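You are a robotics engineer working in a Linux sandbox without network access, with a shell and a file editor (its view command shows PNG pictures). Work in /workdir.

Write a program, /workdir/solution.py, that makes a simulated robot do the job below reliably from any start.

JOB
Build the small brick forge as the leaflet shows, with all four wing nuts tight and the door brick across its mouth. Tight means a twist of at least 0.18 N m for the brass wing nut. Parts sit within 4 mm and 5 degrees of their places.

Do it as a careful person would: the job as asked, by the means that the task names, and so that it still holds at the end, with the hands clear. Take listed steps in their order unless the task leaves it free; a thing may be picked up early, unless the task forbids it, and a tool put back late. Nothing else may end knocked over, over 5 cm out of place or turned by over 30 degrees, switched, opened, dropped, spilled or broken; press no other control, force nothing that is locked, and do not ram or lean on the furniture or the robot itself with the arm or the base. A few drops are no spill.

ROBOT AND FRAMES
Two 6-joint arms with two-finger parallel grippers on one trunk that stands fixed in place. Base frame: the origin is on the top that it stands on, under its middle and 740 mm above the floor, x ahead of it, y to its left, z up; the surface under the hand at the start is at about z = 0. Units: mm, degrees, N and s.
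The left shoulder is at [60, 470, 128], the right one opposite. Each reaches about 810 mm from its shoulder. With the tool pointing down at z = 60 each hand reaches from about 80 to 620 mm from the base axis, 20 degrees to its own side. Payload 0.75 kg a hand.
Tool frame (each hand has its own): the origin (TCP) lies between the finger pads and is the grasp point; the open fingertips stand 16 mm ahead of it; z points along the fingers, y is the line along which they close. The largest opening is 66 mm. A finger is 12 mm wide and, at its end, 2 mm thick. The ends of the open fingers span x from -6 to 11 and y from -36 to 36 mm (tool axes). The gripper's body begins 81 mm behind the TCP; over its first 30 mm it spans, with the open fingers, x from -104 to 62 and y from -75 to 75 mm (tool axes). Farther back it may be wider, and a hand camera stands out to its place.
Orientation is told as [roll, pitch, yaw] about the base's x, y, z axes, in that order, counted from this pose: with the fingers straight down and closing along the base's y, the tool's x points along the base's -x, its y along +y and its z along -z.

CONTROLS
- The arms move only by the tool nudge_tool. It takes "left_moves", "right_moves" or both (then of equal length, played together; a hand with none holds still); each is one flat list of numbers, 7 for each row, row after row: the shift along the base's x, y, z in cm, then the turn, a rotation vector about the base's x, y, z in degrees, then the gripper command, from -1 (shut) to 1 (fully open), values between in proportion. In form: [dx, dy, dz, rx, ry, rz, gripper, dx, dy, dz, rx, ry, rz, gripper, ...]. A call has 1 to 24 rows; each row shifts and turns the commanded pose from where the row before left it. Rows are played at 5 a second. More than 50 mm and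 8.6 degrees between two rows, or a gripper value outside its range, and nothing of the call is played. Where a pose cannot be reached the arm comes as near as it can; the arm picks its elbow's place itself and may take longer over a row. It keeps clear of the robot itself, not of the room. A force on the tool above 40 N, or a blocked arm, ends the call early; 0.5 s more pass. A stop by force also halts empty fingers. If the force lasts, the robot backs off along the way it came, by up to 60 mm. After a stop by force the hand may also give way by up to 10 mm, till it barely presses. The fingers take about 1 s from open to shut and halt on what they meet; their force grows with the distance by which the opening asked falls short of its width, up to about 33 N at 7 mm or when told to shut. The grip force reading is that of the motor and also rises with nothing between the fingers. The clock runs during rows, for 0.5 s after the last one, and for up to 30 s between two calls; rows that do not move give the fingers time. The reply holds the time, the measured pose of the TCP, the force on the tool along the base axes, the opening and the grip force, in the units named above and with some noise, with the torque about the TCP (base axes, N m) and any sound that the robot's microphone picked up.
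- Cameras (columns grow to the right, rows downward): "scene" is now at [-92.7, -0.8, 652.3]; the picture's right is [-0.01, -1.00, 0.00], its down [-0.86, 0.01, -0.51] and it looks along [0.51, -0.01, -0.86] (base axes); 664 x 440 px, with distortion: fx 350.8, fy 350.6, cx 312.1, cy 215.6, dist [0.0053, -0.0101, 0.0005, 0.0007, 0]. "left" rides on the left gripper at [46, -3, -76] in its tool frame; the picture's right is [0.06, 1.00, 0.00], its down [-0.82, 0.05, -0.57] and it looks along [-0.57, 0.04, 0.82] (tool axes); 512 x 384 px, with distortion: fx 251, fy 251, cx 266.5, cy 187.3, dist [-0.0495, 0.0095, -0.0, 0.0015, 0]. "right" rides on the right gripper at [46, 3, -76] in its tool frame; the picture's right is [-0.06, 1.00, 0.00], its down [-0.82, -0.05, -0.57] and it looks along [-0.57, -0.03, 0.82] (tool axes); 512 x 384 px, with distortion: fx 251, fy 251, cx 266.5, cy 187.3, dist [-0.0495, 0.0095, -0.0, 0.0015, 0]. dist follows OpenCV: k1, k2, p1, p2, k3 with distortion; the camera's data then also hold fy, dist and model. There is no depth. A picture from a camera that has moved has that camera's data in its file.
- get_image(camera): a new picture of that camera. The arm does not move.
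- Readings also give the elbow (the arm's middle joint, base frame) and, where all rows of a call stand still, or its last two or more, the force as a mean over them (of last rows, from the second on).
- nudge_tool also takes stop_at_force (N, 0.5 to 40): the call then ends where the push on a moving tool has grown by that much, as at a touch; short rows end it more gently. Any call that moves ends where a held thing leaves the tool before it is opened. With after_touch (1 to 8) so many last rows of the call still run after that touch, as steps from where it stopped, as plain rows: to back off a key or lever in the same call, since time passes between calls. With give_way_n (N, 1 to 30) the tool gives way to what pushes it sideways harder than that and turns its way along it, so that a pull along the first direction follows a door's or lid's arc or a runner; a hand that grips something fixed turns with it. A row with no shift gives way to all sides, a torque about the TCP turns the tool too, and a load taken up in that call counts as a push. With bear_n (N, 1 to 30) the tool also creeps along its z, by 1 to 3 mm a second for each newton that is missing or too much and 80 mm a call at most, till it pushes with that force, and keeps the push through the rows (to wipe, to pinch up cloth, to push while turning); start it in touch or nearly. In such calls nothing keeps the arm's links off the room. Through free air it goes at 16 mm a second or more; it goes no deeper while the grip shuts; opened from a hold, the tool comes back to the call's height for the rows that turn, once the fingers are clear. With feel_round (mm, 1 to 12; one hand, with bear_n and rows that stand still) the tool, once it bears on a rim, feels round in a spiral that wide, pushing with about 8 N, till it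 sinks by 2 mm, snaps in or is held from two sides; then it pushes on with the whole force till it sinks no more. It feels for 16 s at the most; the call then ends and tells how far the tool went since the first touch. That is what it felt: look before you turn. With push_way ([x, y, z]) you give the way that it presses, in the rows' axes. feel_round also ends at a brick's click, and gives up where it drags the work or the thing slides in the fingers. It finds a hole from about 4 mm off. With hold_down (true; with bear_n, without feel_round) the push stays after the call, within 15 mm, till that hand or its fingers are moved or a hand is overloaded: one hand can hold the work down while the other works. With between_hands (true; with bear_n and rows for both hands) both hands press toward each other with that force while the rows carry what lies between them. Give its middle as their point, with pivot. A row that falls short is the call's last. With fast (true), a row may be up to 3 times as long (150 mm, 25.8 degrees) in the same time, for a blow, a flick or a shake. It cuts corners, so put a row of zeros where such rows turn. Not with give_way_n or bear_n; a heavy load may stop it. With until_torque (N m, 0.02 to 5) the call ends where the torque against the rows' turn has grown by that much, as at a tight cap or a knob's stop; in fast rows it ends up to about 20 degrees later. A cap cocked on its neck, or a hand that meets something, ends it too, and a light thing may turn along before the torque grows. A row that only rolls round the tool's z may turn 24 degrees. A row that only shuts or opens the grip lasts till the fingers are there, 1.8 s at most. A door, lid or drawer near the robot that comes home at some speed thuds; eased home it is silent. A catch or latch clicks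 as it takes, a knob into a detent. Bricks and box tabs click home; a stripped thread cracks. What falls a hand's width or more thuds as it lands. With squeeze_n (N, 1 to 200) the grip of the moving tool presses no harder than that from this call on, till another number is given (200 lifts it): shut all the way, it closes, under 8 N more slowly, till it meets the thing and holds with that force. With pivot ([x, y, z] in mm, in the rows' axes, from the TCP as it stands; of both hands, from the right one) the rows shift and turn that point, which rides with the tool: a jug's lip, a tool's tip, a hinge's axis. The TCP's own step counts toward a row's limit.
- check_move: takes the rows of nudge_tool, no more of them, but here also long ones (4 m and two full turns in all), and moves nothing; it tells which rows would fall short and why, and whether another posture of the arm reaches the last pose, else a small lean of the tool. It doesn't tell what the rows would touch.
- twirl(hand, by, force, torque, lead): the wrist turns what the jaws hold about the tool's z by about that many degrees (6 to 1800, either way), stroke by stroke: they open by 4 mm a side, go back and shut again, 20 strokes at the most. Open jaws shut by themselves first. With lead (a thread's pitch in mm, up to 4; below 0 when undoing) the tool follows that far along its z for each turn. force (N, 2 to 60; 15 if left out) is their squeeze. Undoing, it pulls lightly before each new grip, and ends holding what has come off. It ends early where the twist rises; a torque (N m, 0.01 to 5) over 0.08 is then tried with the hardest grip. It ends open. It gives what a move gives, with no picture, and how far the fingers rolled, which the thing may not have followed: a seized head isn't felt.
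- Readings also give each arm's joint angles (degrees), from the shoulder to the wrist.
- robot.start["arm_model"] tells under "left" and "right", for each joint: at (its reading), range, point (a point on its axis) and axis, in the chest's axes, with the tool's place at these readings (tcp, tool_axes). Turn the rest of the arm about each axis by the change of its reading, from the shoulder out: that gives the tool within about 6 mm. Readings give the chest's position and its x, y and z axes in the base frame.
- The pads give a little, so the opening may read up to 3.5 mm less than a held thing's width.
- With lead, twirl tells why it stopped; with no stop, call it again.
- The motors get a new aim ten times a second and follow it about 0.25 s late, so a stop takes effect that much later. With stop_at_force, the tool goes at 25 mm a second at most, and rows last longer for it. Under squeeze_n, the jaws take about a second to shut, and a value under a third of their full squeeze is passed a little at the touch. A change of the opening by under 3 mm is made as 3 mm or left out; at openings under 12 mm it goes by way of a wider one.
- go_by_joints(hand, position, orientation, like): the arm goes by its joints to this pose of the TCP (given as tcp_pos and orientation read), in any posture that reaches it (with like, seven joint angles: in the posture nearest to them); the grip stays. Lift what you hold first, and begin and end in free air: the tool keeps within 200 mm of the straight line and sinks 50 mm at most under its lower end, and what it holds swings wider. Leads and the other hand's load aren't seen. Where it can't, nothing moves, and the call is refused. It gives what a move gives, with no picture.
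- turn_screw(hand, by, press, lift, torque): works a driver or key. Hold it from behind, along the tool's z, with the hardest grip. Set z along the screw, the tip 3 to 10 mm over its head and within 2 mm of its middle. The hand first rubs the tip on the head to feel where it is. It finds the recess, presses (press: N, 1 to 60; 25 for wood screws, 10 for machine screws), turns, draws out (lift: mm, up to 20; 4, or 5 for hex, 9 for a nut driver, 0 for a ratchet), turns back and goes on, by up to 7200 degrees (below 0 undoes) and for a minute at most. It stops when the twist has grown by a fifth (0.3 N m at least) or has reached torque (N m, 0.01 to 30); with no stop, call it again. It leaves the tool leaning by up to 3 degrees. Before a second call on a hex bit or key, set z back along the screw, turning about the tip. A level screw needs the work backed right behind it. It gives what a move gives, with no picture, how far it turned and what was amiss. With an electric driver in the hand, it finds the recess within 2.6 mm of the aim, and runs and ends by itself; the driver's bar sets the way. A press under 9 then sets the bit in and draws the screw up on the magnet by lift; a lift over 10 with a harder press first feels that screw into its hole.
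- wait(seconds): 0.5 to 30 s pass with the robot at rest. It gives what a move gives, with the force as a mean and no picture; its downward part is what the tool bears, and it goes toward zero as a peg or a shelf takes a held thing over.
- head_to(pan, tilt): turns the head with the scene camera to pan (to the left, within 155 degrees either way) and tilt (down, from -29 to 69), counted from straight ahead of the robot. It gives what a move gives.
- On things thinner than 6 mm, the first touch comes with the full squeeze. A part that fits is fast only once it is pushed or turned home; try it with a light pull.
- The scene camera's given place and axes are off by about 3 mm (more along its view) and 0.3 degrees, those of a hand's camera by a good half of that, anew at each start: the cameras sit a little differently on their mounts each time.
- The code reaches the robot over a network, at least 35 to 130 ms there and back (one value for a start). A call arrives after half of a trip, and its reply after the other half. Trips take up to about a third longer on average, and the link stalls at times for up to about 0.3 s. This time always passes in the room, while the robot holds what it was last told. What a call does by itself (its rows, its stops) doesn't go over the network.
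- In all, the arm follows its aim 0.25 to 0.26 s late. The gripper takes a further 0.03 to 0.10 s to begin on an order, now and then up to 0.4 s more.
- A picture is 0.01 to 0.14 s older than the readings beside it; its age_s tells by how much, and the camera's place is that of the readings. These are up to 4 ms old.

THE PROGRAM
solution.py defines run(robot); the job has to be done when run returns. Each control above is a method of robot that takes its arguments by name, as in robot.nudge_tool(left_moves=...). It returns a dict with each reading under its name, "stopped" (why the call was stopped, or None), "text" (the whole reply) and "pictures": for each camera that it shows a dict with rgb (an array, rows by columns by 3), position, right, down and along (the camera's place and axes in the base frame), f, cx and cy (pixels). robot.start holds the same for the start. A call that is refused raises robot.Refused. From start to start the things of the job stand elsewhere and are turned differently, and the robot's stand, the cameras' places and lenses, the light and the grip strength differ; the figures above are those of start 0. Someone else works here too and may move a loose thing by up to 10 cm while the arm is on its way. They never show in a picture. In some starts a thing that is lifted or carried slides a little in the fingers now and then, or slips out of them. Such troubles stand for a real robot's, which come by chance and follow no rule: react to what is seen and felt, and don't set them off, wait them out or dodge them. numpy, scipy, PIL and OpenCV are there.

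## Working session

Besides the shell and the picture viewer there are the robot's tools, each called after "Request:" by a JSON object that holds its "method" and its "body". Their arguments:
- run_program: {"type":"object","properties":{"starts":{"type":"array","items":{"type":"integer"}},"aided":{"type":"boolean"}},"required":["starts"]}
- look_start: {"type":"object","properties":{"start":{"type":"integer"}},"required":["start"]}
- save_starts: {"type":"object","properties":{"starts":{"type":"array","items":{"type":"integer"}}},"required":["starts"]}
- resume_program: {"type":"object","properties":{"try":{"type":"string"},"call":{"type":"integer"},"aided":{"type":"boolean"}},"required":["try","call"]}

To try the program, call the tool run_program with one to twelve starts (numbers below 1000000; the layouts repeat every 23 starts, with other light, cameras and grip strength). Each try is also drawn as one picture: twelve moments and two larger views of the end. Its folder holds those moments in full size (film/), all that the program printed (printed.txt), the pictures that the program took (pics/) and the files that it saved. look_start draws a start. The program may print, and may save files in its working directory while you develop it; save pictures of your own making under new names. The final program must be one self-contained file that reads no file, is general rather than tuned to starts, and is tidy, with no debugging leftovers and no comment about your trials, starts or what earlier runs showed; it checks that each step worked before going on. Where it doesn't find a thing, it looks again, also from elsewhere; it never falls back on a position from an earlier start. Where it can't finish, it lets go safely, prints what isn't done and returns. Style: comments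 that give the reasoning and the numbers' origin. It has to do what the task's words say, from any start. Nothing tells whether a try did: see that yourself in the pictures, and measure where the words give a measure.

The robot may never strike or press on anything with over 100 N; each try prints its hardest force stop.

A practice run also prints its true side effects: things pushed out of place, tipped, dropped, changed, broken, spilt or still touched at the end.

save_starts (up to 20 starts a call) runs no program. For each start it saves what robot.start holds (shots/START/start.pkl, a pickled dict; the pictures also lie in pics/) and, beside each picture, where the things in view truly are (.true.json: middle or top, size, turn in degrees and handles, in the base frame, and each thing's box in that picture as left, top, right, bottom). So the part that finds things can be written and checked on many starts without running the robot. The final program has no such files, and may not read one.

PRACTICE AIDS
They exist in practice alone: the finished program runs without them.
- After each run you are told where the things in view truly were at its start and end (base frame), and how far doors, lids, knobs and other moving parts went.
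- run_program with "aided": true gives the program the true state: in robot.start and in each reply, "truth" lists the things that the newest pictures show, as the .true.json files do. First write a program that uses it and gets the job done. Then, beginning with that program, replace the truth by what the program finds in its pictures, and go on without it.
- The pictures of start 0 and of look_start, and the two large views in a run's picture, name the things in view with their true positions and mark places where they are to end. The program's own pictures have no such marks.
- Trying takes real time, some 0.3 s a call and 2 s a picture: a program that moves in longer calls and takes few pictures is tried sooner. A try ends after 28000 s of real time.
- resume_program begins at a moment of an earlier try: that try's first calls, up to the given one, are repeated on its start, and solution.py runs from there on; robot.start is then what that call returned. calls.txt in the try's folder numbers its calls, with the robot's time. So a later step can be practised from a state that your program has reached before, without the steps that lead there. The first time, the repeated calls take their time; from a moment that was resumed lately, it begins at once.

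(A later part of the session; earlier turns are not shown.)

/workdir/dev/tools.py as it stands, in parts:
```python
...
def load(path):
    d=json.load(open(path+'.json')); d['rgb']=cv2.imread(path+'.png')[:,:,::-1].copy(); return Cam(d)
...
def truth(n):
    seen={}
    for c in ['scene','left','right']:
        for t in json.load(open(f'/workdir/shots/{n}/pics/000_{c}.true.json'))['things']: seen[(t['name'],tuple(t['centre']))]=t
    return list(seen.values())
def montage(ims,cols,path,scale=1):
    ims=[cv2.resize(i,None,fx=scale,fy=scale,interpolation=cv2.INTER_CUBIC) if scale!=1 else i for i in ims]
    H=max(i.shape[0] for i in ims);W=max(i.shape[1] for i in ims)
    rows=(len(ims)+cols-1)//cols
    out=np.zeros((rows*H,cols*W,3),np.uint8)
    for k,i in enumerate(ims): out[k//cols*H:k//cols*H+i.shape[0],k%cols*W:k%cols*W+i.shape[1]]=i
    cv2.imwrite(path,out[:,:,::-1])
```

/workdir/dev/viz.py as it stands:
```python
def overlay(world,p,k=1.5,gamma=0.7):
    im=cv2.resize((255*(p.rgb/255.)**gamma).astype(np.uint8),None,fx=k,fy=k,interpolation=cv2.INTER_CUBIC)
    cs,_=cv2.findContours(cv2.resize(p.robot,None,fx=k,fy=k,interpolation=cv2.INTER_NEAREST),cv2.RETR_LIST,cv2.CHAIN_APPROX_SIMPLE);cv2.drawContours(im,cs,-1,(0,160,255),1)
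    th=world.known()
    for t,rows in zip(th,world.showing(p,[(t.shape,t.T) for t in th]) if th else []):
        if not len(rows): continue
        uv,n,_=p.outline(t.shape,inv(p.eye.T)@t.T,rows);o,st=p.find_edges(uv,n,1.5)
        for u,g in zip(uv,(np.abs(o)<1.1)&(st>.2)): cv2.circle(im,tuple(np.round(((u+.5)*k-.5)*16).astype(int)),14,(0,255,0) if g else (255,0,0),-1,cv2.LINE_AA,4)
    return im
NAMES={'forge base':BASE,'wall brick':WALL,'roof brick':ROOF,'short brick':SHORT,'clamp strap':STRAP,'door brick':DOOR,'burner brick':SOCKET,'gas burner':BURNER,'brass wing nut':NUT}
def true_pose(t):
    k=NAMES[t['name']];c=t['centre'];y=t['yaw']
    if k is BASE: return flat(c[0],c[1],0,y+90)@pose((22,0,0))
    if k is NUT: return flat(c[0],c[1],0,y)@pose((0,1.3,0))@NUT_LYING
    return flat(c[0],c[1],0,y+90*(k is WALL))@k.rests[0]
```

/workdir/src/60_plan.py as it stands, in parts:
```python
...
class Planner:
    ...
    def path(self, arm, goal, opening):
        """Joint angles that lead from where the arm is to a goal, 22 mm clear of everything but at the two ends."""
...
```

```bash
cd /workdir; cat src/75_hands.py; cat dev/harness.py dev/mk.sh dev/n.py
```

```text
# ---------------------------------------------------------------------------
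# Taking parts, putting them in place, and screwing the wing nuts on.
# ---------------------------------------------------------------------------

PITCH = 1.25  # of the rods' thread, in mm a turn
# N m at the wrist. The job asks for 0.18 at the nut, and the wrist's own friction takes up to 0.1.
TIGHT = 0.42
# The last joint's angle at the end of a stroke; the fork then stands this far ahead of the wings' line.
STROKE_END, FORK_LEAD = 90.0, 39.0


class Hands(Scout):
    def verify(self, arm, thing, planned):
        """Looks at a part that is about to be taken, which has to be near where the plan had it."""
        self.world.loosen(thing, spread(1, 1) * ON_TABLE ** 2)
        picture = self.look(arm)
        if thing.local is not None and picture.supports.get(thing, 0) < 0.5:
            self.world.lose(thing)
            if not self.world.detect(picture, [thing.kind], planned[:3, 3], 120 + thing.shape.radius, usual=False):
                self.vanished = True
        if thing.local is not None:
            thing.local = thing.local @ min(thing.kind.same, key=lambda same: gap(planned, thing.T @ same)[1])
        if thing.local is None or max(gap(planned, thing.T)) > 14:
            raise Trouble(f"the {thing.kind.name} is not where it was")

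    def pick(self, thing, stop):
        arm, grip, world = stop.arm, stop.grip, self.world
        self.make_way(arm)
        planned = thing.T
        hover = next(T for h in (HOVER, HOVER - 15, 20) for T in [raised(stop.tool, h)] if arm.reach(T) is not None or h == 20)
        self.travel(arm, hover, stop.opening)
        self.verify(arm, thing, planned)
        if thing.kind in (NUT, STRAP, DOOR):  # small or thin: worth a closer look
            arm.follow(arm.line(raised(thing.T @ grip.tool, 22)), 14)
            self.verify(arm, thing, planned)
        if not self.plan.take_hold(arm, thing.kind, thing.T, grip, self.plan.obstacles(thing)):
            raise Trouble(f"no room for this grip on the {thing.kind.name}")
        tool = thing.T @ grip.tool
        fine = thing.kind in (NUT, STRAP)
        clear = 10 if fine else 30
        arm.follow(arm.line(raised(tool, clear)), 14)
        arm.settle(raised(tool, clear), (1.5, 1.5, 4, 1.5, 1.5, 1.5), tries=3)
        arm.follow(arm.line(raised(tool, 2)), 10, free=False)
        if arm.miss(tool)[2] < -10:
            raise Trouble(f"the fingers met something over the {thing.kind.name}")
        if arm.settle(tool, (0.9, 0.9, 0.8, 1, 1, 1) if fine else (1.5, 1.5, 1.5, 1, 1, 1), 12 * Z, tries=5) > 3:
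            raise Trouble(f"the fingers do not get down round the {thing.kind.name}")
        held = inv(arm.T) @ thing.T
        arm.set_opening(0)
        if not -4.5 < arm.width - grip.width < 2.5:
            width = arm.width
            world.loosen(thing, spread(8, 10) * ON_TABLE ** 2)
            arm.set_opening(stop.opening)
            raise Trouble(f"the fingers closed to {width:.1f} mm on the {thing.kind.name}")
        # The pads centre the part and square it up; along them it stays where it was.
        shift = twist_between(inv(grip.tool), held) * [1, 0, 1, 0, 1, 0]
        world.set(thing, arm.T @ twisted(inv(grip.tool), shift), IN_HAND, arm)
        arm.load, arm.grip = thing, grip
        self.lift_clear(arm, 30)
        self.check_load(arm)

    def check_load(self, arm):
        """Looks at what a hand holds, and returns the picture."""
        if arm.width < 4:
            raise Trouble(f"the {arm.load.kind.name} has left the fingers")
        picture = self.look(arm)
        if picture.supports.get(arm.load, 0) < 0.4:
            raise Trouble(f"the {arm.load.kind.name} does not show in the fingers")
        return picture

    def check_forge(self, picture):
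        """The forge has to show where it is thought to be."""
        supports = [picture.supports[thing] for thing in self.world.forge() if thing in picture.supports]
        if supports and max(supports) < 0.5:
            self.world.base.doubts += 1
            raise Trouble("the forge is not where it was")

    def place(self, goal, stop):
        """Brings the part in a hand to a goal and lets go."""
        arm, world, plan = stop.arm, self.world, self.plan
        thing, kind = arm.load, arm.load.kind
        frame = Node(local=np.eye(4)) if not goal.final else world.known(SOCKET)[0] if kind is BURNER else world.base
        local = inv(frame.T) @ goal.T

        def tool(height):
            return raised(frame.T @ local, height) @ inv(thing.local)

        self.make_way(arm)
        self.travel(arm, plan.entry(kind, goal, tool(0)))
        if goal.final:
            self.check_forge(self.check_load(arm))
            stop = plan.set_in(arm, kind, goal._replace(T=frame.T @ local), plan.as_held(arm).grip, plan.obstacles(thing), 1.0)
            if stop is None:
                raise Trouble(f"the {kind.name} sits badly in the fingers")
            if kind is NUT:
                self.start_thread(arm, tool, goal.gate)
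                return
            self.thread_in(arm, tool, goal.gate)
        arm.follow(arm.line(tool(stop.drop + 2)), 9, free=not goal.final)
        if kind in (SHORT, SOCKET, DOOR) and goal.final:  # no rod guides these
            self.look(arm)
            arm.settle(tool(stop.drop + 2), (0.9, 0.9, 2, 1.5, 1.5, 1), tries=3)
        arm.dip(-arm.miss(tool(stop.drop - 1))[2])
        if arm.miss(tool(stop.drop))[2] < -6:
            raise Trouble(f"the {kind.name} does not go down")
        arm.set_opening(stop.opening)
        arm.load = None
        world.set_down(thing, frame.T @ local, 2, 2)
        if tilt_of(goal.T) > 10:  # it has dropped onto its foot, or lies on its side; a finger may be under it
            if kind is not NUT:
                arm.follow(arm.line(arm.T @ pose(-30 * Z)), 10)
            thing.sketchy = True
        self.rise(arm, 45)

    def thread_in(self, arm, tool, gate):
        """Lines a part up just over its rods or its gap, and lowers it the first few mm."""
        def ready():
            return arm.tool_at(arm.dipped(arm.angles_for(tool(gate)), -4))
        thing = arm.load
        snug = {SHORT: 0.8, SOCKET: 0.6, DOOR: 1.0}.get(thing.kind, 0.45)
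        slack = (snug, snug, 1.5, 0.7, 0.7, snug * (8 if thing.kind is BURNER else 0.8))
        for _ in range(8):
            arm.follow(arm.line(ready()), 10)
            self.check_load(arm)
            foot = move(thing.local, Z * thing.shape.low[2])
            arm.settle(ready(), slack, foot)
            arm.dip(11 - arm.miss(ready(), foot)[2], 6)
            if arm.miss(tool(gate), foot)[2] > 2.5:
                return
            self.check_load(arm)
            arm.dip(-5, 6)
        raise Trouble(f"the {thing.kind.name} does not go in")

    def start_thread(self, arm, tool, gate):
        """Sets a nut on its rod and turns it, lightly pressed, till it holds against a pull. Then lets go."""
        def turned(angle, height):
            return about(tool(0) @ nut.local, -angle) @ tool(height)

        def reached(angle):
            return arm.reach(turned(angle, gate + 4)) is not None
        nut = arm.load
        ahead, back = (list(itertools.takewhile(reached, way * np.arange(15, 181, 15))) for way in (1, -1))
        starts = [0] + [a - FIRST_TURN for a in ahead if a % FIRST_TURN == 0][1:] + [a for a in back if a % FIRST_TURN == 0]
        for angle in itertools.islice(itertools.cycle(starts), 6):
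            ready = arm.dipped(arm.angles_for(turned(angle, gate)), -3)
            arm.follow(arm.arc(tool(0) @ nut.local, arm.tool_at(ready)), 12)
            self.check_load(arm)
            foot = nut.local[:3, 3]
            ready = arm.tool_at(arm.dipped(arm.angles_for(turned(angle, gate)), -3))
            arm.settle(ready, (0.5, 0.5, 1.5, 1, 1, 4), foot)
            arm.dip(7 - arm.miss(ready, foot)[2], 6)
            arm.follow([arm.angles_for(turned(angle + a, gate - 3.5)) for a in np.linspace(0, FIRST_TURN, 7)[1:]], 20, free=False)
            low = move(arm.T, foot)[2]
            arm.dip(-7, 6)
            if move(arm.T, foot)[2] - low < 2.5 and arm.width > 25:
                on_rod = raised(tool(0) @ nut.local, gate - 1)
                self.world.set(nut, flat(*on_rod[:3, 3], yaw_of(arm.T @ nut.local)), spread(0.5, (1, 1, 5)), self.world.base)
                arm.load, arm.opening = None, PAST_WINGS
                arm.play([aim_for(arm.q)], rests=2)
                self.rise(arm, 25)
                return
        raise Trouble("the wing nut's thread does not take")

    def screw_down(self, nut):
        """Turns a nut that has taken the thread till it is seated and tight."""
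        arm, R = self.plan.fork(nut)
        self.make_way(arm)
        tight = stiff = False
        for _ in range(14):
            over = raised(astride(nut.T[:3, 3], R), 28)
            if norm(arm.miss(over)[:3]) > 25:
                self.travel(arm, arm.tool_at(self.fork_angles(arm, nut, over)), PAST_WINGS)
            else:
                arm.opening = PAST_WINGS
                arm.follow([np.r_[arm.angles_for(over)[:5], arm.q[5]]], 14)
            left = self.height_of(arm, nut)
            if tight and left < 2:
                return
            if left > 1.2 and not stiff:
                tight, stiff = False, self.run_down(arm, nut, R, min(7, round((left - 0.7) / (PITCH / 2))))
            else:
                tight, stiff = self.tighten(arm, nut, R), False
        raise Trouble("the wing nut does not get tight")

    def height_of(self, arm, nut):
        """Looks at a nut on its rod, and returns how far it still is over the strap."""
        world, was = self.world, nut.T
        for mm, degrees in ((1, 10), (3, 50), (3, 50)):
            world.set(nut, was, spread((0.4, 0.4, mm), (0.5, 0.5, degrees)), world.base)
            picture = self.look(arm)
            self.check_forge(picture)
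            if picture.supports.get(nut, 0) > 0.55:
                return nut.local[2, 3] - STRAP_TOP
        world.lose(nut)
        raise Trouble("the wing nut is not on its rod")

    def fork_angles(self, arm, nut, T):
        """The angles for a pose of the tool, rolled back as far as it can with the wings along the pads."""
        q = np.r_[arm.angles_for(T)[:5], 0]
        q[5] = (yaw_of(inv(arm.tool_at(q)) @ nut.T) + 160) % 180 - 160
        return q

    def run_down(self, arm, nut, R, strokes):
        """Spins a nut down by half turns: the fingers, a little apart, push its wings round like a fork.
        Returns whether it has become stiff."""
        trim = np.zeros(3)
        for _ in range(strokes):
            goal = astride(nut.T[:3, 3], R)
            low, high = (self.fork_angles(arm, nut, pose(trim + Z * h) @ goal) for h in (0, 10))
            high[5] = low[5]
            arm.set_aim(aim_for(high))
            arm.opening = FORK
            arm.play([aim_for(low)], rests=2)
            astray = abs(arm.width - FORK) > 3
            stiff = not astray and arm.roll(STROKE_END, pace=36, until_torque=0.15)
            miss = arm.miss(goal, TIPS)[:3]
            pushed = max(0, arm.q[5] - FORK_LEAD - low[5])
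            nut.local = raised(nut.local, -PITCH * pushed / 360) @ turn(Z, -pushed)
            arm.opening = PAST_WINGS
            arm.play([aim_for(np.r_[high[:5], arm.q[5] - 5])], rests=2)
            if stiff or astray or norm(miss) > 6:
                return bool(stiff)
            trim = np.clip(trim + 0.35 * miss, -3, 3)
        return False

    def tighten(self, arm, nut, R):
        """One slow stroke with the fingers shut on the boss. Returns whether the nut has taken the full twist."""
        goal = astride(nut.T[:3, 3], R)
        low, high = (self.fork_angles(arm, nut, raised(goal, h)) for h in (0, 10))
        high[5] = low[5]
        arm.set_aim(aim_for(high))
        arm.opening = 24
        arm.follow([low], 10, free=False)
        arm.settle(arm.tool_at(low), (1.2, 1.2, 1.2, 2, 2, 8), TIPS, tries=3)
        arm.opening = 8
        arm.play([aim_for(arm.q)], rests=3)

        def gripping():  # the boss is 11 to 14 mm thick, and the wings wedge the fingers apart as they bear
            return 9 < arm.width < 23 and norm(arm.miss(goal, TIPS)[:2]) < 4.5
        tight = False
        if gripping() and arm.roll(min(low[5] + 200, STROKE_END + 30), pace=20, until_torque=0.2):
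            for _ in range(10):
                if not gripping():
                    break
                if arm.twist > TIGHT:
                    arm.call("wait", seconds=0.5)
                    tight = arm.twist > 0.8 * TIGHT
                    if tight:
                        break
                arm.roll(arm.aim[5] + 4)
        pushed = max(0, arm.q[5] - 10 - low[5])
        nut.local = raised(nut.local, -PITCH * pushed / 360) @ turn(Z, -pushed)
        arm.opening = 30
        arm.play([aim_for(arm.q)], rests=2)
        return tight

# ======================= development harness =======================
import pickle, os, time, traceback, glob
np.set_printoptions(precision=2, suppress=True, linewidth=200)
exec(open('/workdir/dev/viz.py').read())
class Dev:
    calls = 0; t = 0; depth = 0; job = None; frozen = None
def say(*a):
    with open('notes.txt', 'a') as f: print(f'[{Dev.calls} {Dev.t:.0f}s]' + '  ' * Dev.depth, *a, file=f)
class Spy:
    def __init__(s, robot): s.robot = robot; s.start = robot.start; s.Refused = robot.Refused
    def __getattr__(s, name):
        def f(**k):
            r = getattr(s.robot, name)(**k); Dev.calls += 1; Dev.t = r.get('time_s', Dev.t); Dev.last = r
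            extra = [l for l in r['text'].split('\n') if not l.startswith(('left_', 'right_', 'chest', 'head pan', 'time_s', 'taken')) and 'allow a turn' not in l and l.strip()]
            if extra or r['stopped']: say('  !!', name, r['stopped'], str(extra)[:400])
            if name == 'get_image':
                with open('pics.pkl', 'ab') as g: pickle.dump((Dev.calls, k['camera'], {a: b for a, b in r['pictures'][k['camera']].items() if a != 'rgb'}, r.get('truth'), snapshot(Dev.job) if os.path.exists('/workdir/dev/SNAP') else None), g)
            return r
        return f
def brief(a):
    if isinstance(a, Arm): return a.side
    if isinstance(a, Node): return f'{a.kind.name}@{a.T[:3,3].round(1)}/{yaw_of(a.T):.0f}' if a.local is not None else a.kind.name
    if isinstance(a, Kind): return a.name
    if isinstance(a, Stop): return f'Stop({a.arm.side} {brief(a.tool)} o{a.opening:.0f} d{a.drop})'
    if isinstance(a, Goal): return f'Goal({brief(a.T)} {a.final})'
    if isinstance(a, np.ndarray) and a.shape == (4, 4): return f'<{a[:3,3].round(1)} y{yaw_of(a):.0f} t{tilt_of(a):.0f}>'
    if isinstance(a, Picture) or callable(a): return '.'
    if isinstance(a, (list, tuple)): return '[' + ','.join(brief(x) for x in a[:6]) + ']'
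    return str(a)[:70]
def trace(cls, name):
    f = getattr(cls, name)
    def g(self, *a, **k):
        say(name, *[brief(x) for x in a]); Dev.depth += 1
        try: return f(self, *a, **k)
        except Trouble as e:
            if not hasattr(e, 'told'): e.told = 1; say('TROUBLE', e)
            raise
        finally: Dev.depth -= 1
    setattr(cls, name, g)
for c in Job.__mro__[:-1]:
  for n, f in list(vars(c).items()):
    if callable(f) and n not in ('__init__', 'look', 'missing', 'make_way', 'park', 'check_load', 'rise', 'build', 'travel', 'loose', 'seen', 'review', 'check_forge', 'fork_angles', 'view_by_either', 'advance', 'glance', 'lift_clear'): trace(c, n)
for n in ('advance', 'check_load', 'check_forge', 'travel'):
    def quiet(f):
        def g(self, *a, **k):
            try: return f(self, *a, **k)
            except Trouble as e:
                if not hasattr(e, 'told'): e.told = 1; say('TROUBLE', e)
                raise
        return g
    setattr(Job, n, quiet(getattr(Job, n)))
def wrap(cls, name):
    def deco(h):
        f = getattr(cls, name); setattr(cls, name, lambda self, *a, **k: h(f, self, *a, **k))
    return deco
def shot(w, p, tag=''):
    os.makedirs('ov', exist_ok=True); cv2.imwrite(f'ov/{Dev.calls:04d}{tag}.jpg', overlay(w, p)[:, :, ::-1], [1, 88])
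@wrap(World, 'look')
def _(f, w, cam):
    before = {t: t.local.copy() for t in w.known()}; arm = w.eyes[cam].parent; t0 = time.process_time()
    T0 = arm.T; p = f(w, cam)
    txt = ' '.join(f'{t.kind.name[:6]}{"*" if t.parent in w.arms else ""}:{s:.2f}' + (f'({gap(before[t], t.local)[0]:.1f},{gap(before[t], t.local)[1]:.1f})' if max(gap(before[t], t.local)) > 0.5 else '') for t, s in p.supports.items())
    say('look', cam, f'corr {twist_between(T0, arm.T)[:3].round(1)} {gap(T0, arm.T)[1]:.1f}' if cam != 'scene' else '', txt, f'cpu {time.process_time() - t0:.1f}')
    shot(w, p); return p
@wrap(World, 'detect')
def _(f, w, p, kinds, *a, **k):
    t0 = time.process_time(); r = f(w, p, kinds, *a, **k)
    if r: say('found', [(brief(t), round(float(t.merit), 2)) for t in r], f'cpu {time.process_time() - t0:.1f}'); shot(w, p, 'd')
    return r
@wrap(Arm, 'settle')
def _(f, arm, goal, slack, point=(0, 0, 0), **k):
    c = Dev.calls; m0 = arm.miss(goal, point); r = f(arm, goal, slack, point, **k)
    say('settle', (m0 / [1, 1, 1, DEG, DEG, DEG]).round(1), '->', (arm.miss(goal, point) / [1, 1, 1, DEG, DEG, DEG]).round(2), Dev.calls - c, 'calls'); return r
@wrap(Arm, 'follow')
def _(f, arm, path, pace=40, free=True):
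    q0 = arm.q.copy(); f(arm, path, pace, free)
    with open('moves.pkl', 'ab') as g: pickle.dump(dict(call=Dev.calls, side=arm.side, q0=q0, path=path, aim=arm.aim, q=arm.q, free=free, pace=pace, load=arm.load and arm.load.kind.name, com=arm.load and arm.load.local[:3, 3], F=arm.reply[arm.side + '_contact_force']), g)
    if pace != 40: say('follow', len(path), pace, '' if free else 'contact', 'lag', twist_between(arm.T, arm.tool_at(path[-1]))[:3].round(1), 'at', arm.T[:3, 3].round(1), 'q3', round(arm.q[2]), 'F', arm.reply[arm.side + '_contact_force'], 'w', arm.width)
@wrap(Arm, 'set_opening')
def _(f, arm, *a, **k):
    f(arm, *a, **k); say('opening', a, arm.width, arm.reply[arm.side + '_grasp_force'])
@wrap(Arm, 'roll')
def _(f, arm, *a, **k):
    q0 = arm.q[5]; b = inv(Dev.job.world.base.T); t0 = move(b @ arm.T, TIPS); w0 = arm.width; r = f(arm, *a, **k)
    say('roll', round(q0), '->', round(arm.q[5], 1), 'STOP' if r else '', 'tips', t0.round(1), move(b @ arm.T, TIPS).round(1), 'lean', round(180 - tilt_of(arm.T), 1), 'q3', round(arm.q[2]), 'tw', round(arm.twist, 2), 'w', w0, arm.width); return r
@wrap(Hands, 'height_of')
def _(f, job, arm, nut):
    r = f(job, arm, nut); say('height', round(r, 2), brief(nut), [(t['centre'], t['yaw']) for t in Dev.last.get('truth', []) if 'nut' in t['name'] and t['centre'][2] > 100 or 'base' in t['name']]); return r
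@wrap(Planner, 'route')
def _(f, pl, *a):
    t0 = time.process_time(); r = f(pl, *a); say('route', brief(r), f'cpu {time.process_time() - t0:.1f}'); return r
@wrap(Job, 'step')
def _(f, job, number):
    checkpoint(job, number)
    if number >= LAST: raise SystemExit
    return f(job, number)
def snapshot(job):
    w = job.world; ix = lambda n: None if n is None else w.nodes.index(n)
    nodes = [{k: (('#', ix(v)) if isinstance(v, (Node, Arm)) else list(v) if k == 'grip' and v else v) for k, v in vars(n).items() if k not in ('robot', 'kind', 'shape', 'reply')} for n in w.nodes]
    return pickle.dumps(dict(nodes=nodes, P=w.P, rack=w.rack, last_view=w.last_view, parts={k: ix(v) for k, v in job.parts.items()}, finished=job.done, calls=Dev.calls))
def restore(job, blob):
    d = pickle.loads(blob); w = job.world
    for n, s in zip(w.nodes, d['nodes']):
        for k, v in s.items(): setattr(n, k, w.nodes[v[1]] if isinstance(v, tuple) and len(v) == 2 and v[0] == '#' else Grip(*v) if k == 'grip' and v else v)
    w.P, w.rack, w.last_view = d['P'], d['rack'], d['last_view']
    job.parts = {k: w.nodes[v] for k, v in d.get('parts', d.get('done')).items()}; job.done = d.get('finished', set(job.parts)); Dev.calls = d['calls']
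def checkpoint(job, number):
    r = job.robot.wait(seconds=0.5)
    os.makedirs('/workdir/tmp/ck', exist_ok=True)
    key = '_'.join(str(v) for v in [r['time_s']] + [round(x) for x in r['left_tcp_pos'] + r['right_tcp_pos']])
    pickle.dump((number, snapshot(job), r['time_s'], r['left_tcp_pos'] + r['right_tcp_pos']), open(f'/workdir/tmp/ck/{os.path.basename(os.getcwd())}_{Dev.calls}.pkl', 'wb'))
    say('CHECKPOINT step', number, 'call', Dev.calls)
def resume(robot):
    s = robot.start; best = None
    for f in glob.glob('/workdir/tmp/ck/*.pkl'):
        number, blob, t, pos = pickle.load(open(f, 'rb'))
        d = abs(t - s['time_s']) + np.abs(np.array(pos) - (s['left_tcp_pos'] + s['right_tcp_pos'])).max()
        if best is None or d < best[0]: best = d, number, blob, f
    first = pickle.load(open('/workdir/shots/0/start.pkl', 'rb')); robot.start = dict(s, pictures=first['pictures'])
    job = Job(robot); restore(job, best[2]); say('resumed', best[0], best[3])
    for a in job.world.arms:
        a.read(s)
        if hasattr(a, 'bias'): a.forget_aim(); del a.bias
    return job, best[1]
real_run = globals().get('run')
def run(robot):
    robot = Spy(robot); t0 = time.process_time()
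    try:
        if robot.start['time_s'] > 1:
            job, number = resume(robot); Dev.job = job
            if EXPERIMENT: exec(open(EXPERIMENT).read(), globals()); experiment(job)
            else:
                for n in range(number, len(STEPS)): job.step(n)
                if hasattr(job, 'finish'): job.finish()
        elif real_run:
            init = Job.__init__
            def hook(s, *a): init(s, *a); Dev.job = s
            Job.__init__ = hook; real_run(robot)
        else:
            Dev.job = job = Job(robot); job.build()
    except SystemExit: pass
    except BaseException:
        say(traceback.format_exc()); print(traceback.format_exc()[-700:])
    w = Dev.job.world
    say('END', [(brief(t), t.built_in) for t in w.known()]); print('calls', Dev.calls, 'time', Dev.t, 'cpu', round(time.process_time() - t0), 'done', len(Dev.job.done), 'troubles', open('notes.txt').read().count('TROUBLE'))
#!/bin/bash
# mk.sh [LAST] [experiment]  -> development build;  mk.sh final -> clean build
cd /workdir
python3 - "$@" <<'P'
import glob,sys
src='\n\n'.join(open(f).read().rstrip('\n')+'\n' for f in sorted(glob.glob('src/*.py')))
if sys.argv[1:2]!=['final']:
    src+=f"\nLAST={sys.argv[1] if len(sys.argv)>1 else 99}\nEXPERIMENT={('/workdir/dev/'+sys.argv[2] if len(sys.argv)>2 else None)!r}\n"+open('dev/harness.py').read()
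open('solution.py','w').write(src);compile(src,'s','exec')
P
#!/usr/bin/env python3
"""n.py RUN FROM TO [level] [width]: trace between two calls. level 0: no follow/look/settle/opening; 1: all"""
import sys,re,glob
run=glob.glob('/workdir/runs/'+sys.argv[1]+'*') if not sys.argv[1][-1].isdigit() or '_' not in sys.argv[1] else ['/workdir/runs/'+sys.argv[1]]
a,b=int(sys.argv[2]),int(sys.argv[3]);lv=int(sys.argv[4]) if len(sys.argv)>4 else 1;W=int(sys.argv[5]) if len(sys.argv)>5 else 150
n=0
for l in open(run[0]+'/notes.txt'):
    m=re.match(r'\[(\d+) \d+s\]( *)(.*)',l)
    if not m or not a<=int(m[1])<=b: continue
    t=m[3]
    if re.match(r"!! \w+ None \['stops so far",t) or t.startswith(('carry','verify','height_of','view ')): continue
    if lv==0 and t.startswith(('follow','look','settle','opening')): continue
    t=re.sub(r' +',' ',t).replace('[ ','[').replace(' brick','').replace('; the commanded pose is now the measured one','')
    t=re.sub(r' cpu 0\.\d','',t)
    print(m[1],t[:W]);n+=1
    if n>110: print('...');break
```

```bash
cd /workdir; dev/n.py 026 985 1010 1 220; ls runs/026_start1/ov | sed -n '1,400p' | awk '$1>="0985" && $1<="1020"' | tr '\n' ' '; cat dev/tools.py dev/viz.py dev/base.py dev/t_detect.py dev/t_plan.py
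```

```text
985 settle [-0.9 0.2 1.3 -0.1 0. -0.1] -> [-0.64 0.6 1.05 0. -0.02 0.3 ] 1 calls
986 follow 1 9.0 contact lag [-0.3 -0.4 -2.1] at [338.7 -90.7 156.4] q3 69 F [-5.5, -7.2, 0.4] w 47.7
987 opening (np.float64(57.0),) 57.7 0.0
988 follow 4 14 lag [-2. -1. 0.4] at [340.8 -89.7 198.8] q3 60 F [-7.2, -8.9, -3.9] w 57.7
988 check_place right burner@[337.8 -90.8 129.9]/90 <[0. 0. 130.] y90 t0>
989 look right corr [-0.1 0. -0. ] 0.0 door b:0.66 strap:0.89 strap:0.93 wing n:0.68 wing n:0.83 wing n:1.00 wing n:0.58 roof b:1.00 roof b:0.94 burner:1.00(0.9,0.2)
990 CHECKPOINT step 15 call 990
990 step 15
991 look scene base:1.00 roof b:0.98 strap:1.00 burner:1.00 burner:0.76 wall b:0.92 wall b:0.94 wall b:0.72 wall b:0.78 roof b:0.93
991 route [0.0,Stop(left <[419.9 132.1 81.1] y-12 t120> o58 d0),Goal(<[338.5 -91.1 106.9] y150 t0> True),Stop(left <[339.3 -87.7 187.9] y-105 t120> o47 d0)]
991 pick burner@[423.4 131.5 0.1]/-117 Stop(left <[419.9 132.1 81.1] y-12 t120> o58 d0)
992 follow 1 42 lag [1.2 1.9 -4.1] at [228.8 -541.9 274.1] q3 111 F [4.5, -1.0, 3.9] w 57.7
994 follow 5 42 lag [0.4 1.4 0.7] at [419.5 130.7 130.3] q3 116 F [-0.2, -0.5, 3.7] w 58.1
995 look left corr [-0.4 0.5 -0.3] 0.1 door b:0.80 burner:0.43
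995 TROUBLE the burner is not where it was
995 recover
998 look scene base:1.00 roof b:0.94 burner:1.00 strap:1.00 wall b:0.87 door b:0.89 wall b:0.68 roof b:0.88 strap:1.00 wall b:0.76 wall b:0.76
998 survey
1000 follow 1 42 lag [-0.6 -0.5 -1.9] at [230.6 540.5 271.9] q3 112 F [1.7, 0.0, -3.0] w 58.1
1002 look scene base:0.95 roof b:0.93 burner:0.93 strap:1.00 wall b:0.54 wall b:0.84 roof b:0.90 door b:0.92 strap:1.00 wall b:0.91 wall b:0.91
1004 look scene base:0.95 roof b:0.91 burner:0.96 strap:0.93 door b:0.94 roof b:0.97 wall b:1.00 strap:1.00 wall b:0.61 wall b:0.82 wall b:0.89
1006 look scene base:0.99 roof b:0.95 burner:0.97 strap:1.00 wall b:0.89 wall b:0.84 roof b:0.91 door b:0.82 strap:1.00 wall b:0.74 wall b:0.74
1006 seek burner
1006 survey
1008 look scene base:0.96 roof b:0.94 burner:0.93 strap:1.00 wall b:0.56 wall b:0.86 roof b:0.90 door b:0.90 strap:1.00 wall b:1.00 wall b:0.91
1010 look scene base:0.93 roof b:0.93 burner:0.98 strap:0.96 door b:0.97 roof b:0.97 wall b:1.00 wall b:0.76 strap:1.00 wall b:0.82 wall b:0.72
0989.jpg 0991.jpg 0995.jpg 0998.jpg 1002.jpg 1004.jpg 1006.jpg 1008.jpg 1010.jpg 1012.jpg 1014.jpg 1017.jpg import json,pickle,cv2,numpy as np
from scipy.spatial.transform import Rotation as Rot
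np.set_printoptions(precision=2,suppress=True,linewidth=170)
class Cam:
    def __init__(s,d):
        s.p=np.array(d['position'],float)
        R=np.array([d['right'],d['down'],d['along']],float).T
        u,_,v=np.linalg.svd(R); s.R=u@v
        s.K=np.array([[d['f'],0,d['cx']],[0,d['fy'],d['cy']],[0,0,1.]]); s.dist=np.array(d['dist'],float)
        s.rgb=d.get('rgb')
    def proj(s,P):
        P=np.atleast_2d(np.array(P,float)); Q=(P-s.p)@s.R
        return cv2.projectPoints(Q,np.zeros(3),np.zeros(3),s.K,s.dist)[0][:,0]
    def ray(s,uv):
        uv=np.atleast_2d(np.array(uv,float))
        n=cv2.undistortPoints(uv[:,None],s.K,s.dist)[:,0]
        return np.c_[n,np.ones(len(n))]@s.R.T
    def onz(s,uv,z):
        r=s.ray(uv); return s.p+r*((z-s.p[2])/r[:,2])[:,None]
def load(path):
    d=json.load(open(path+'.json')); d['rgb']=cv2.imread(path+'.png')[:,:,::-1].copy(); return Cam(d)
def start(n): return pickle.load(open(f'/workdir/shots/{n}/start.pkl','rb'))
def truth(n):
    seen={}
    for c in ['scene','left','right']:
        for t in json.load(open(f'/workdir/shots/{n}/pics/000_{c}.true.json'))['things']: seen[(t['name'],tuple(t['centre']))]=t
    return list(seen.values())
def montage(ims,cols,path,scale=1):
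    ims=[cv2.resize(i,None,fx=scale,fy=scale,interpolation=cv2.INTER_CUBIC) if scale!=1 else i for i in ims]
    H=max(i.shape[0] for i in ims);W=max(i.shape[1] for i in ims)
    rows=(len(ims)+cols-1)//cols
    out=np.zeros((rows*H,cols*W,3),np.uint8)
    for k,i in enumerate(ims): out[k//cols*H:k//cols*H+i.shape[0],k%cols*W:k%cols*W+i.shape[1]]=i
    cv2.imwrite(path,out[:,:,::-1])
def overlay(world,p,k=1.5,gamma=0.7):
    im=cv2.resize((255*(p.rgb/255.)**gamma).astype(np.uint8),None,fx=k,fy=k,interpolation=cv2.INTER_CUBIC)
    cs,_=cv2.findContours(cv2.resize(p.robot,None,fx=k,fy=k,interpolation=cv2.INTER_NEAREST),cv2.RETR_LIST,cv2.CHAIN_APPROX_SIMPLE);cv2.drawContours(im,cs,-1,(0,160,255),1)
    th=world.known()
    for t,rows in zip(th,world.showing(p,[(t.shape,t.T) for t in th]) if th else []):
        if not len(rows): continue
        uv,n,_=p.outline(t.shape,inv(p.eye.T)@t.T,rows);o,st=p.find_edges(uv,n,1.5)
        for u,g in zip(uv,(np.abs(o)<1.1)&(st>.2)): cv2.circle(im,tuple(np.round(((u+.5)*k-.5)*16).astype(int)),14,(0,255,0) if g else (255,0,0),-1,cv2.LINE_AA,4)
    return im
NAMES={'forge base':BASE,'wall brick':WALL,'roof brick':ROOF,'short brick':SHORT,'clamp strap':STRAP,'door brick':DOOR,'burner brick':SOCKET,'gas burner':BURNER,'brass wing nut':NUT}
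def true_pose(t):
    k=NAMES[t['name']];c=t['centre'];y=t['yaw']
    if k is BASE: return flat(c[0],c[1],0,y+90)@pose((22,0,0))
    if k is NUT: return flat(c[0],c[1],0,y)@pose((0,1.3,0))@NUT_LYING
    return flat(c[0],c[1],0,y+90*(k is WALL))@k.rests[0]
import glob,sys
for f in sorted(glob.glob('/workdir/src/*.py')):
    exec(compile(open(f).read(),f,'exec'),globals())
import pickle,json
from tools import montage,start,truth
np.set_printoptions(precision=2,suppress=True,linewidth=170)
from base import *
exec(open('viz.py').read())
import time
class R:
    def __init__(s,st): s.start=st
    def get_image(s,camera): return {'pictures':s.pics}
ims=[]
for n in map(int,sys.argv[1:]):
    r=R(start(n));r.pics=r.start['pictures'];w=World(r);t0=time.time()
    p=w.take('scene');w.detect(p,[BASE,LEAFLET])
    for _ in range(2): w.detect(p,[k for k in KINDS if k is not NUT])
    w.spot_nuts(p);dt=time.time()-t0
    tr=[(NAMES[t['name']],true_pose(t)) for t in truth(n)];out=[]
    for t in w.known():
        if t.kind in(LEAFLET,HOLDER,NUT): continue
        d=min([norm(T[:2,3]-t.T[:2,3]) for k,T in tr if k is t.kind]+[999])
        if d>12 or (t.kind is BASE and gap(t.T,tr[[k for k,_ in tr].index(BASE)][1])[1]>3): out.append(('WRONG',t.kind.name,t.T[:2,3].round().tolist(),round(t.merit,2)))
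    print(n,round(dt,1),'missing',[(k.name,k.count-len(w.known(k))) for k in KINDS if len(w.known(k))<k.count],out,'min',[(t.kind.name[:6],round(float(t.merit),2)) for t in w.known() if getattr(t,'merit',1)<0.7])
    ims.append(overlay(w,p,1))
montage(ims[:9],3,'../tmp/a.png')
from base import *
exec(open('viz.py').read())
import time,os
class R:
    def __init__(s,st): s.start=st
def lean(T): return round(180-tilt_of(T))
for n in map(int,sys.argv[1:]):
    w=World(R(start(n)));P=Planner(w);t0=time.time()
    for t in truth(n):
        k=NAMES[t['name']];th=[x for x in w.things if x.kind is k and x.local is None][0];w.set(th,true_pose(t),spread(1,1))
        if k is STRAP: w.rack.append(th.T)
    for a in w.arms:
        s=1 if a.side=='left' else -1;a.q=a.reach(grip_at((230,s*540,260),180+25*s,0,0))
    out=[]
    for kind,place in STEPS:
        goal=forge_goal(kind,w.base.T@place);txt=kind.name[:5]+':'
        c=[t for t in w.known(kind) if not t.built_in]
        if not c:
            t=[x for x in w.things if x.kind is kind and x.local is None][0];w.set(t,flat(300,-330,0,50)@kind.rests[0],spread(1,1));c=[t]
        th=min(c,key=lambda t:norm(t.T[:2,3]-goal.T[:2,3]))
        for _ in range(4):
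            r=P.route(th,goal)
            if not r:
                ob=P.obstacles(th);txt+=f'FAIL(end {len(P.endings(kind,goal,ob))} picks {len(P.picks(kind,th.T,ob,itertools.product(w.arms,grips(kind,is_lying(kind,th.T)))))} at {th.T[:3,3].round()} {round(yaw_of(th.T))})';break
            cost,pick,g,pl=r;txt+=f'{pick.arm.side[0].upper()}{lean(pick.tool)}'+(f'd{pl.drop}' if pl.drop else '')+(f'({cost:.0f})' if cost>3 else '')
            w.set(th,g.T if g.final or kind is not NUT else flat(*g.T[:2,3],0,yaw_of(g.T))@(NUT_LYING if is_lying(NUT,g.T) else NUT_STANDING),spread(1,1))
            if g.final: break
        w.set(th,goal.T,spread(1,1));th.built_in=True;out.append(txt) if 'FAIL' in txt or not os.environ.get('F') else 0
    print(n,round(time.time()-t0),' '.join(out),flush=True)
```

```bash
cd /workdir; python3 -c "
import cv2,sys
sys.path.insert(0,'dev')
from tools import montage
ims=[cv2.imread(f'runs/026_start1/ov/{n}.jpg')[:,:,::-1] for n in ('0991','0995','0998','1006')]
montage(ims,2,'tmp/a.png',0.9)"; ls runs/026_start1/pics | head -5; ls runs/026_start1/pics | wc -l
```

```text
1005_right.json
1005_right.png
1017_right.json
1017_right.png
1019_scene.json
1380
```

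View /workdir/tmp/a.png

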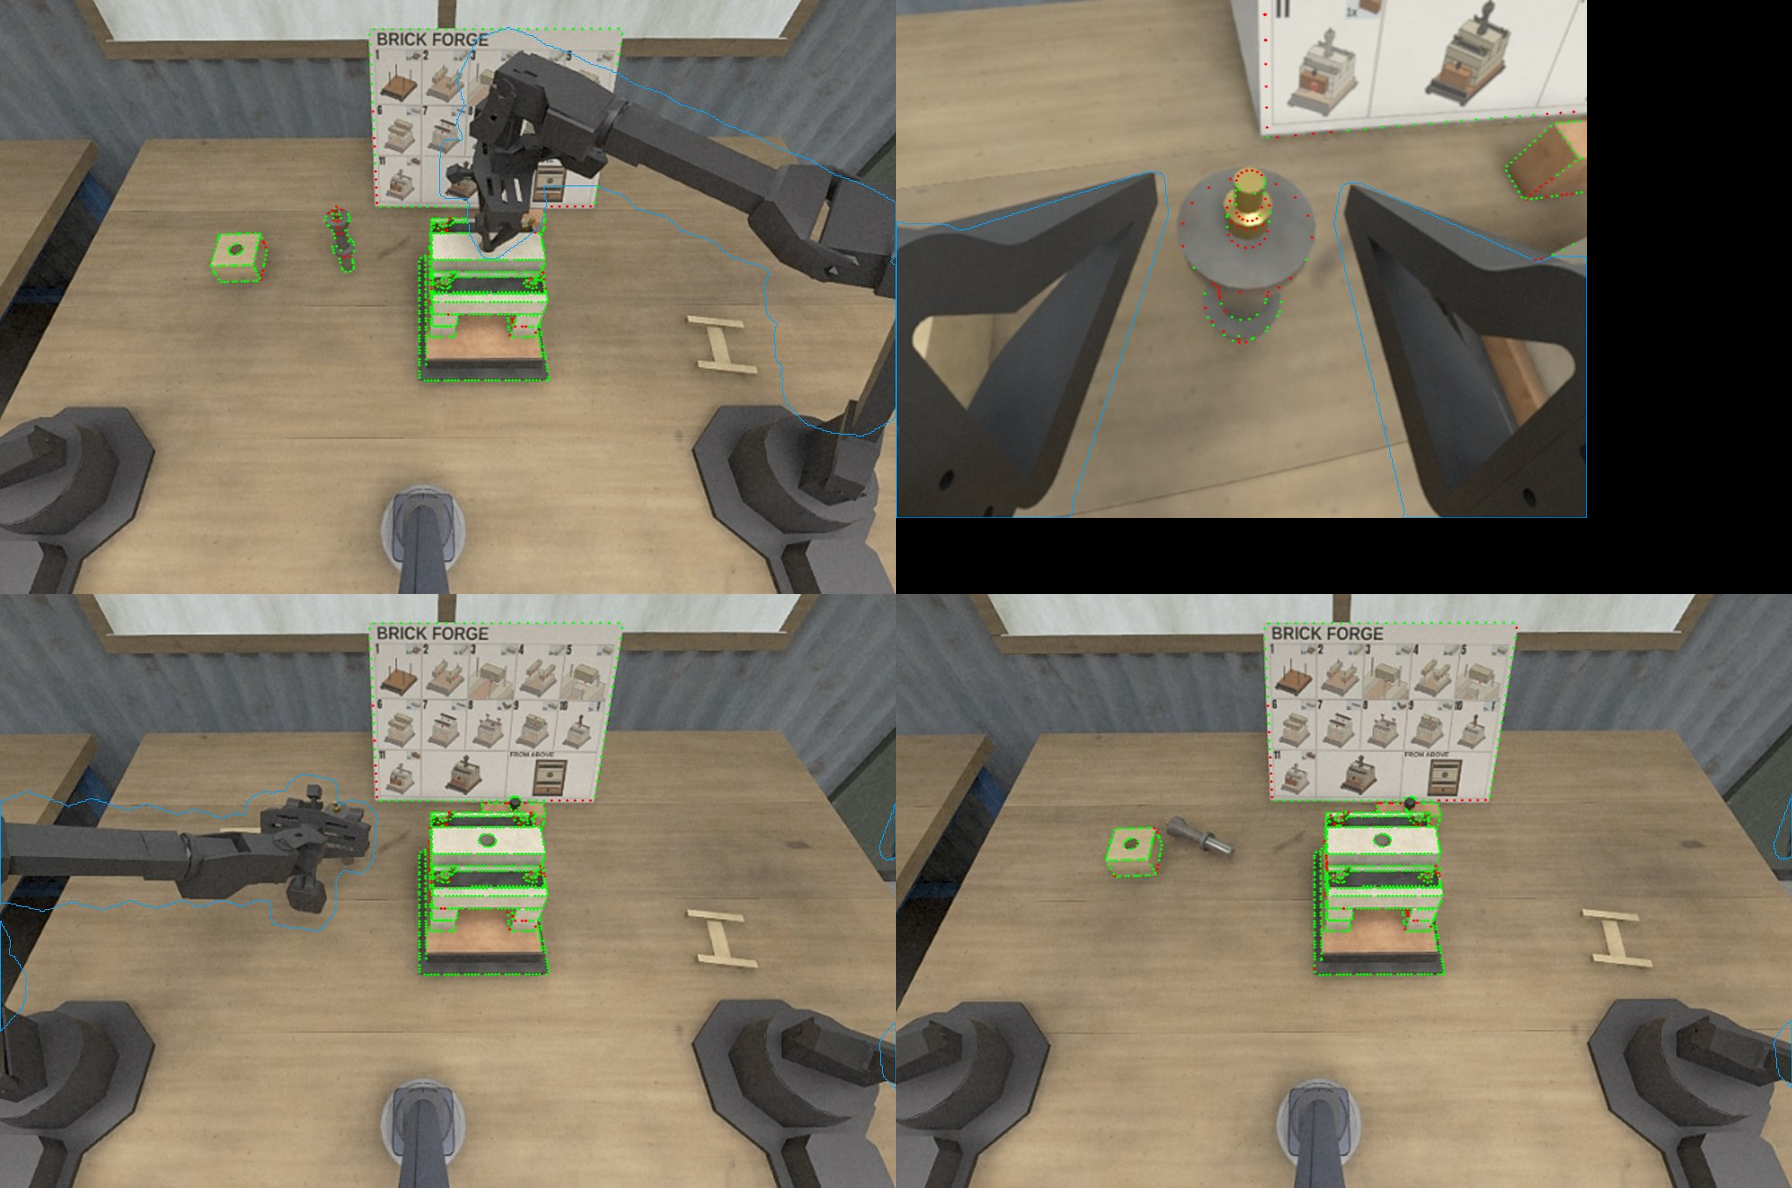

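```bash
cd /workdir; python3 - <<'E'
import pickle,glob,sys
sys.path.insert(0,'dev')
from tools import *
f=open('runs/026_start1/pics.pkl','rb');L=[]
while True:
    try: L.append(pickle.load(f))
    except EOFError: break
files=sorted(glob.glob('runs/026_start1/pics/*.png'),key=lambda s:int(s.split('/')[-1].split('_')[0]))
print(len(L),len(files))
for (c,cam,d,tr,_),fn in zip(L,files):
    if 990<c<1120:
        b=[t for t in tr if 'gas' in t['name']]
        if b and cam!='scene' or c<1007: print(c,cam,fn.split('/')[-1],[ (t['centre'],t.get('size'),t['yaw'],t.get('box')) for t in b], np.round(d['position']))
for n in range(23): print(n,[(t['centre'],t.get('size')) for t in truth(n) if 'gas' in t['name']],end='; ')
E
```

```text
690 690
991 scene 1049_scene.png [([421.0, 131.0, 74.0], [38.0, 38.0, 147.0], -130.0, None)] [-88.   0. 658.]
995 left 1053_left.png [([421.0, 131.0, 74.0], [38.0, 38.0, 147.0], -130.0, None)] [375. 144. 206.]
998 scene 1056_scene.png [([421.0, 131.0, 74.0], [38.0, 38.0, 147.0], -130.0, None)] [-88.   0. 658.]
1002 scene 1060_scene.png [([462.0, 213.0, 18.0], [38.0, 38.0, 147.0], 152.0, None)] [-96.  34. 658.]
1004 scene 1062_scene.png [([462.0, 213.0, 18.0], [38.0, 38.0, 147.0], 152.0, None)] [-96. -34. 658.]
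1006 scene 1064_scene.png [([462.0, 213.0, 18.0], [38.0, 38.0, 147.0], 152.0, None)] [-88.  -0. 658.]
1014 left 1072_left.png [([462.0, 213.0, 18.0], [38.0, 38.0, 147.0], 152.0, None)] [490. 150. 242.]
1017 right 1075_right.png [([462.0, 213.0, 18.0], [38.0, 38.0, 147.0], 152.0, None)] [ 466. -190.  238.]
1020 left 1078_left.png [([462.0, 213.0, 18.0], [38.0, 38.0, 147.0], 152.0, None)] [322. 157. 243.]
1023 right 1081_right.png [([462.0, 213.0, 18.0], [38.0, 38.0, 147.0], 152.0, None)] [ 306. -276.  243.]
1026 left 1084_left.png [([462.0, 213.0, 18.0], [38.0, 38.0, 147.0], 152.0, None)] [492. 261. 241.]
1029 right 1087_right.png [([462.0, 213.0, 18.0], [38.0, 38.0, 147.0], 152.0, None)] [ 474. -362.  241.]
1032 left 1090_left.png [([462.0, 213.0, 18.0], [38.0, 38.0, 147.0], 152.0, None)] [302. 276. 242.]
1035 right 1093_right.png [([462.0, 213.0, 18.0], [38.0, 38.0, 147.0], 152.0, None)] [ 258. -373.  241.]
1038 left 1096_left.png [([462.0, 213.0, 18.0], [38.0, 38.0, 147.0], 152.0, None)] [144.  76. 244.]
1041 right 1099_right.png [([462.0, 213.0, 18.0], [38.0, 38.0, 147.0], 152.0, None)] [  71. -256.  238.]
1044 left 1102_left.png [([462.0, 213.0, 18.0], [38.0, 38.0, 147.0], 152.0, None)] [138. 281. 241.]
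1046 left 1104_left.png [([462.0, 213.0, 18.0], [38.0, 38.0, 147.0], 152.0, None)] [471. 444. 240.]
1049 right 1108_right.png [([462.0, 213.0, 18.0], [38.0, 38.0, 147.0], 152.0, None)] [ 173. -379.  246.]
1051 right 1110_right.png [([462.0, 213.0, 18.0], [38.0, 38.0, 147.0], 152.0, None)] [ 491. -533.  243.]
1054 left 1113_left.png [([462.0, 213.0, 18.0], [38.0, 38.0, 147.0], 152.0, None)] [268. 453. 239.]
1057 right 1116_right.png [([462.0, 213.0, 18.0], [38.0, 38.0, 147.0], 152.0, None)] [ 296. -526.  240.]
1060 left 1119_left.png [([462.0, 213.0, 18.0], [38.0, 38.0, 147.0], 152.0, None)] [123. 348. 237.]
1064 right 1123_right.png [([462.0, 213.0, 18.0], [38.0, 38.0, 147.0], 152.0, None)] [ 184. -644.  242.]
1068 left 1127_left.png [([462.0, 213.0, 18.0], [38.0, 38.0, 147.0], 152.0, None)] [461. 615. 242.]
1070 left 1129_left.png [([462.0, 213.0, 18.0], [38.0, 38.0, 147.0], 152.0, None)] [249. 599. 240.]
1072 left 1131_left.png [([462.0, 213.0, 18.0], [38.0, 38.0, 147.0], 152.0, None)] [109. 678. 242.]
1084 left 1143_left.png [([462.0, 213.0, 18.0], [38.0, 38.0, 147.0], 152.0, None)] [485. 150. 244.]
1087 right 1146_right.png [([462.0, 213.0, 18.0], [38.0, 38.0, 147.0], 152.0, None)] [ 464. -188.  242.]
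1090 left 1149_left.png [([462.0, 213.0, 18.0], [38.0, 38.0, 147.0], 152.0, None)] [320. 157. 243.]
1093 right 1152_right.png [([462.0, 213.0, 18.0], [38.0, 38.0, 147.0], 152.0, None)] [ 309. -278.  243.]
1096 left 1155_left.png [([462.0, 213.0, 18.0], [38.0, 38.0, 147.0], 152.0, None)] [495. 261. 241.]
1099 right 1158_right.png [([462.0, 213.0, 18.0], [38.0, 38.0, 147.0], 152.0, None)] [ 473. -362.  241.]
1102 left 1161_left.png [([462.0, 213.0, 18.0], [38.0, 38.0, 147.0], 152.0, None)] [303. 275. 241.]
1105 right 1164_right.png [([462.0, 213.0, 18.0], [38.0, 38.0, 147.0], 152.0, None)] [ 260. -374.  241.]
1108 left 1167_left.png [([462.0, 213.0, 18.0], [38.0, 38.0, 147.0], 152.0, None)] [144.  74. 244.]
1111 right 1170_right.png [([462.0, 213.0, 18.0], [38.0, 38.0, 147.0], 152.0, None)] [  71. -257.  238.]
1114 left 1173_left.png [([462.0, 213.0, 18.0], [38.0, 38.0, 147.0], 152.0, None)] [138. 279. 242.]
1116 left 1175_left.png [([462.0, 213.0, 18.0], [38.0, 38.0, 147.0], 152.0, None)] [472. 447. 239.]
1119 right 1178_right.png [([462.0, 213.0, 18.0], [38.0, 38.0, 147.0], 152.0, None)] [ 174. -376.  247.]
0 [([202.0, 317.0, 74.0], [38.0, 38.0, 147.0])]; 1 [([421.0, 131.0, 74.0], [38.0, 38.0, 147.0])]; 2 [([436.0, 406.0, 74.0], [38.0, 38.0, 147.0])]; 3 [([280.0, 229.0, 74.0], [38.0, 38.0, 147.0])]; 4 [([560.0, 287.0, 74.0], [38.0, 38.0, 147.0])]; 5 [([367.0, 286.0, 74.0], [38.0, 38.0, 147.0])]; 6 [([416.0, 278.0, 74.0], [38.0, 38.0, 147.0])]; 7 [([468.0, 154.0, 74.0], [38.0, 38.0, 147.0])]; 8 [([622.0, 461.0, 74.0], [38.0, 38.0, 147.0])]; 9 [([142.0, 362.0, 74.0], [38.0, 38.0, 147.0])]; 10 [([465.0, 484.0, 74.0], [38.0, 38.0, 147.0])]; 11 [([404.0, 185.0, 74.0], [38.0, 38.0, 147.0])]; 12 [([359.0, 368.0, 74.0], [38.0, 38.0, 147.0])]; 13 [([448.0, 287.0, 74.0], [38.0, 38.0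, 147.0])]; 14 [([515.0, 497.0, 74.0], [38.0, 38.0, 147.0])]; 15 [([629.0, 278.0, 74.0], [38.0, 38.0, 147.0])]; 16 [([340.0, 316.0, 74.0], [38.0, 38.0, 147.0])]; 17 [([447.0, 243.0, 74.0], [38.0, 38.0, 147.0])]; 18 [([465.0, 13.0, 74.0], [38.0, 38.0, 147.0])]; 19 [([402.0, 138.0, 74.0], [38.0, 38.0, 147.0])]; 20 [([480.0, 215.0, 74.0], [38.0, 38.0, 147.0])]; 21 [([636.0, 250.0, 74.0], [38.0, 38.0, 147.0])]; 22 [([487.0, 144.0, 74.0], [38.0, 38.0, 147.0])]; 
```

```bash
cd /workdir; python3 -c "
import cv2,sys,numpy as np
sys.path.insert(0,'dev')
from tools import montage
g=lambda n:(255*(cv2.imread(f'runs/026_start1/pics/{n}.png')[:,:,::-1]/255.)**0.7).astype(np.uint8)
ims=[g(n) for n in ('1072_left','1084_left','1078_left','1090_left')]
montage(ims,2,'tmp/a.png',1.7)"
```

```text
(no output)
```

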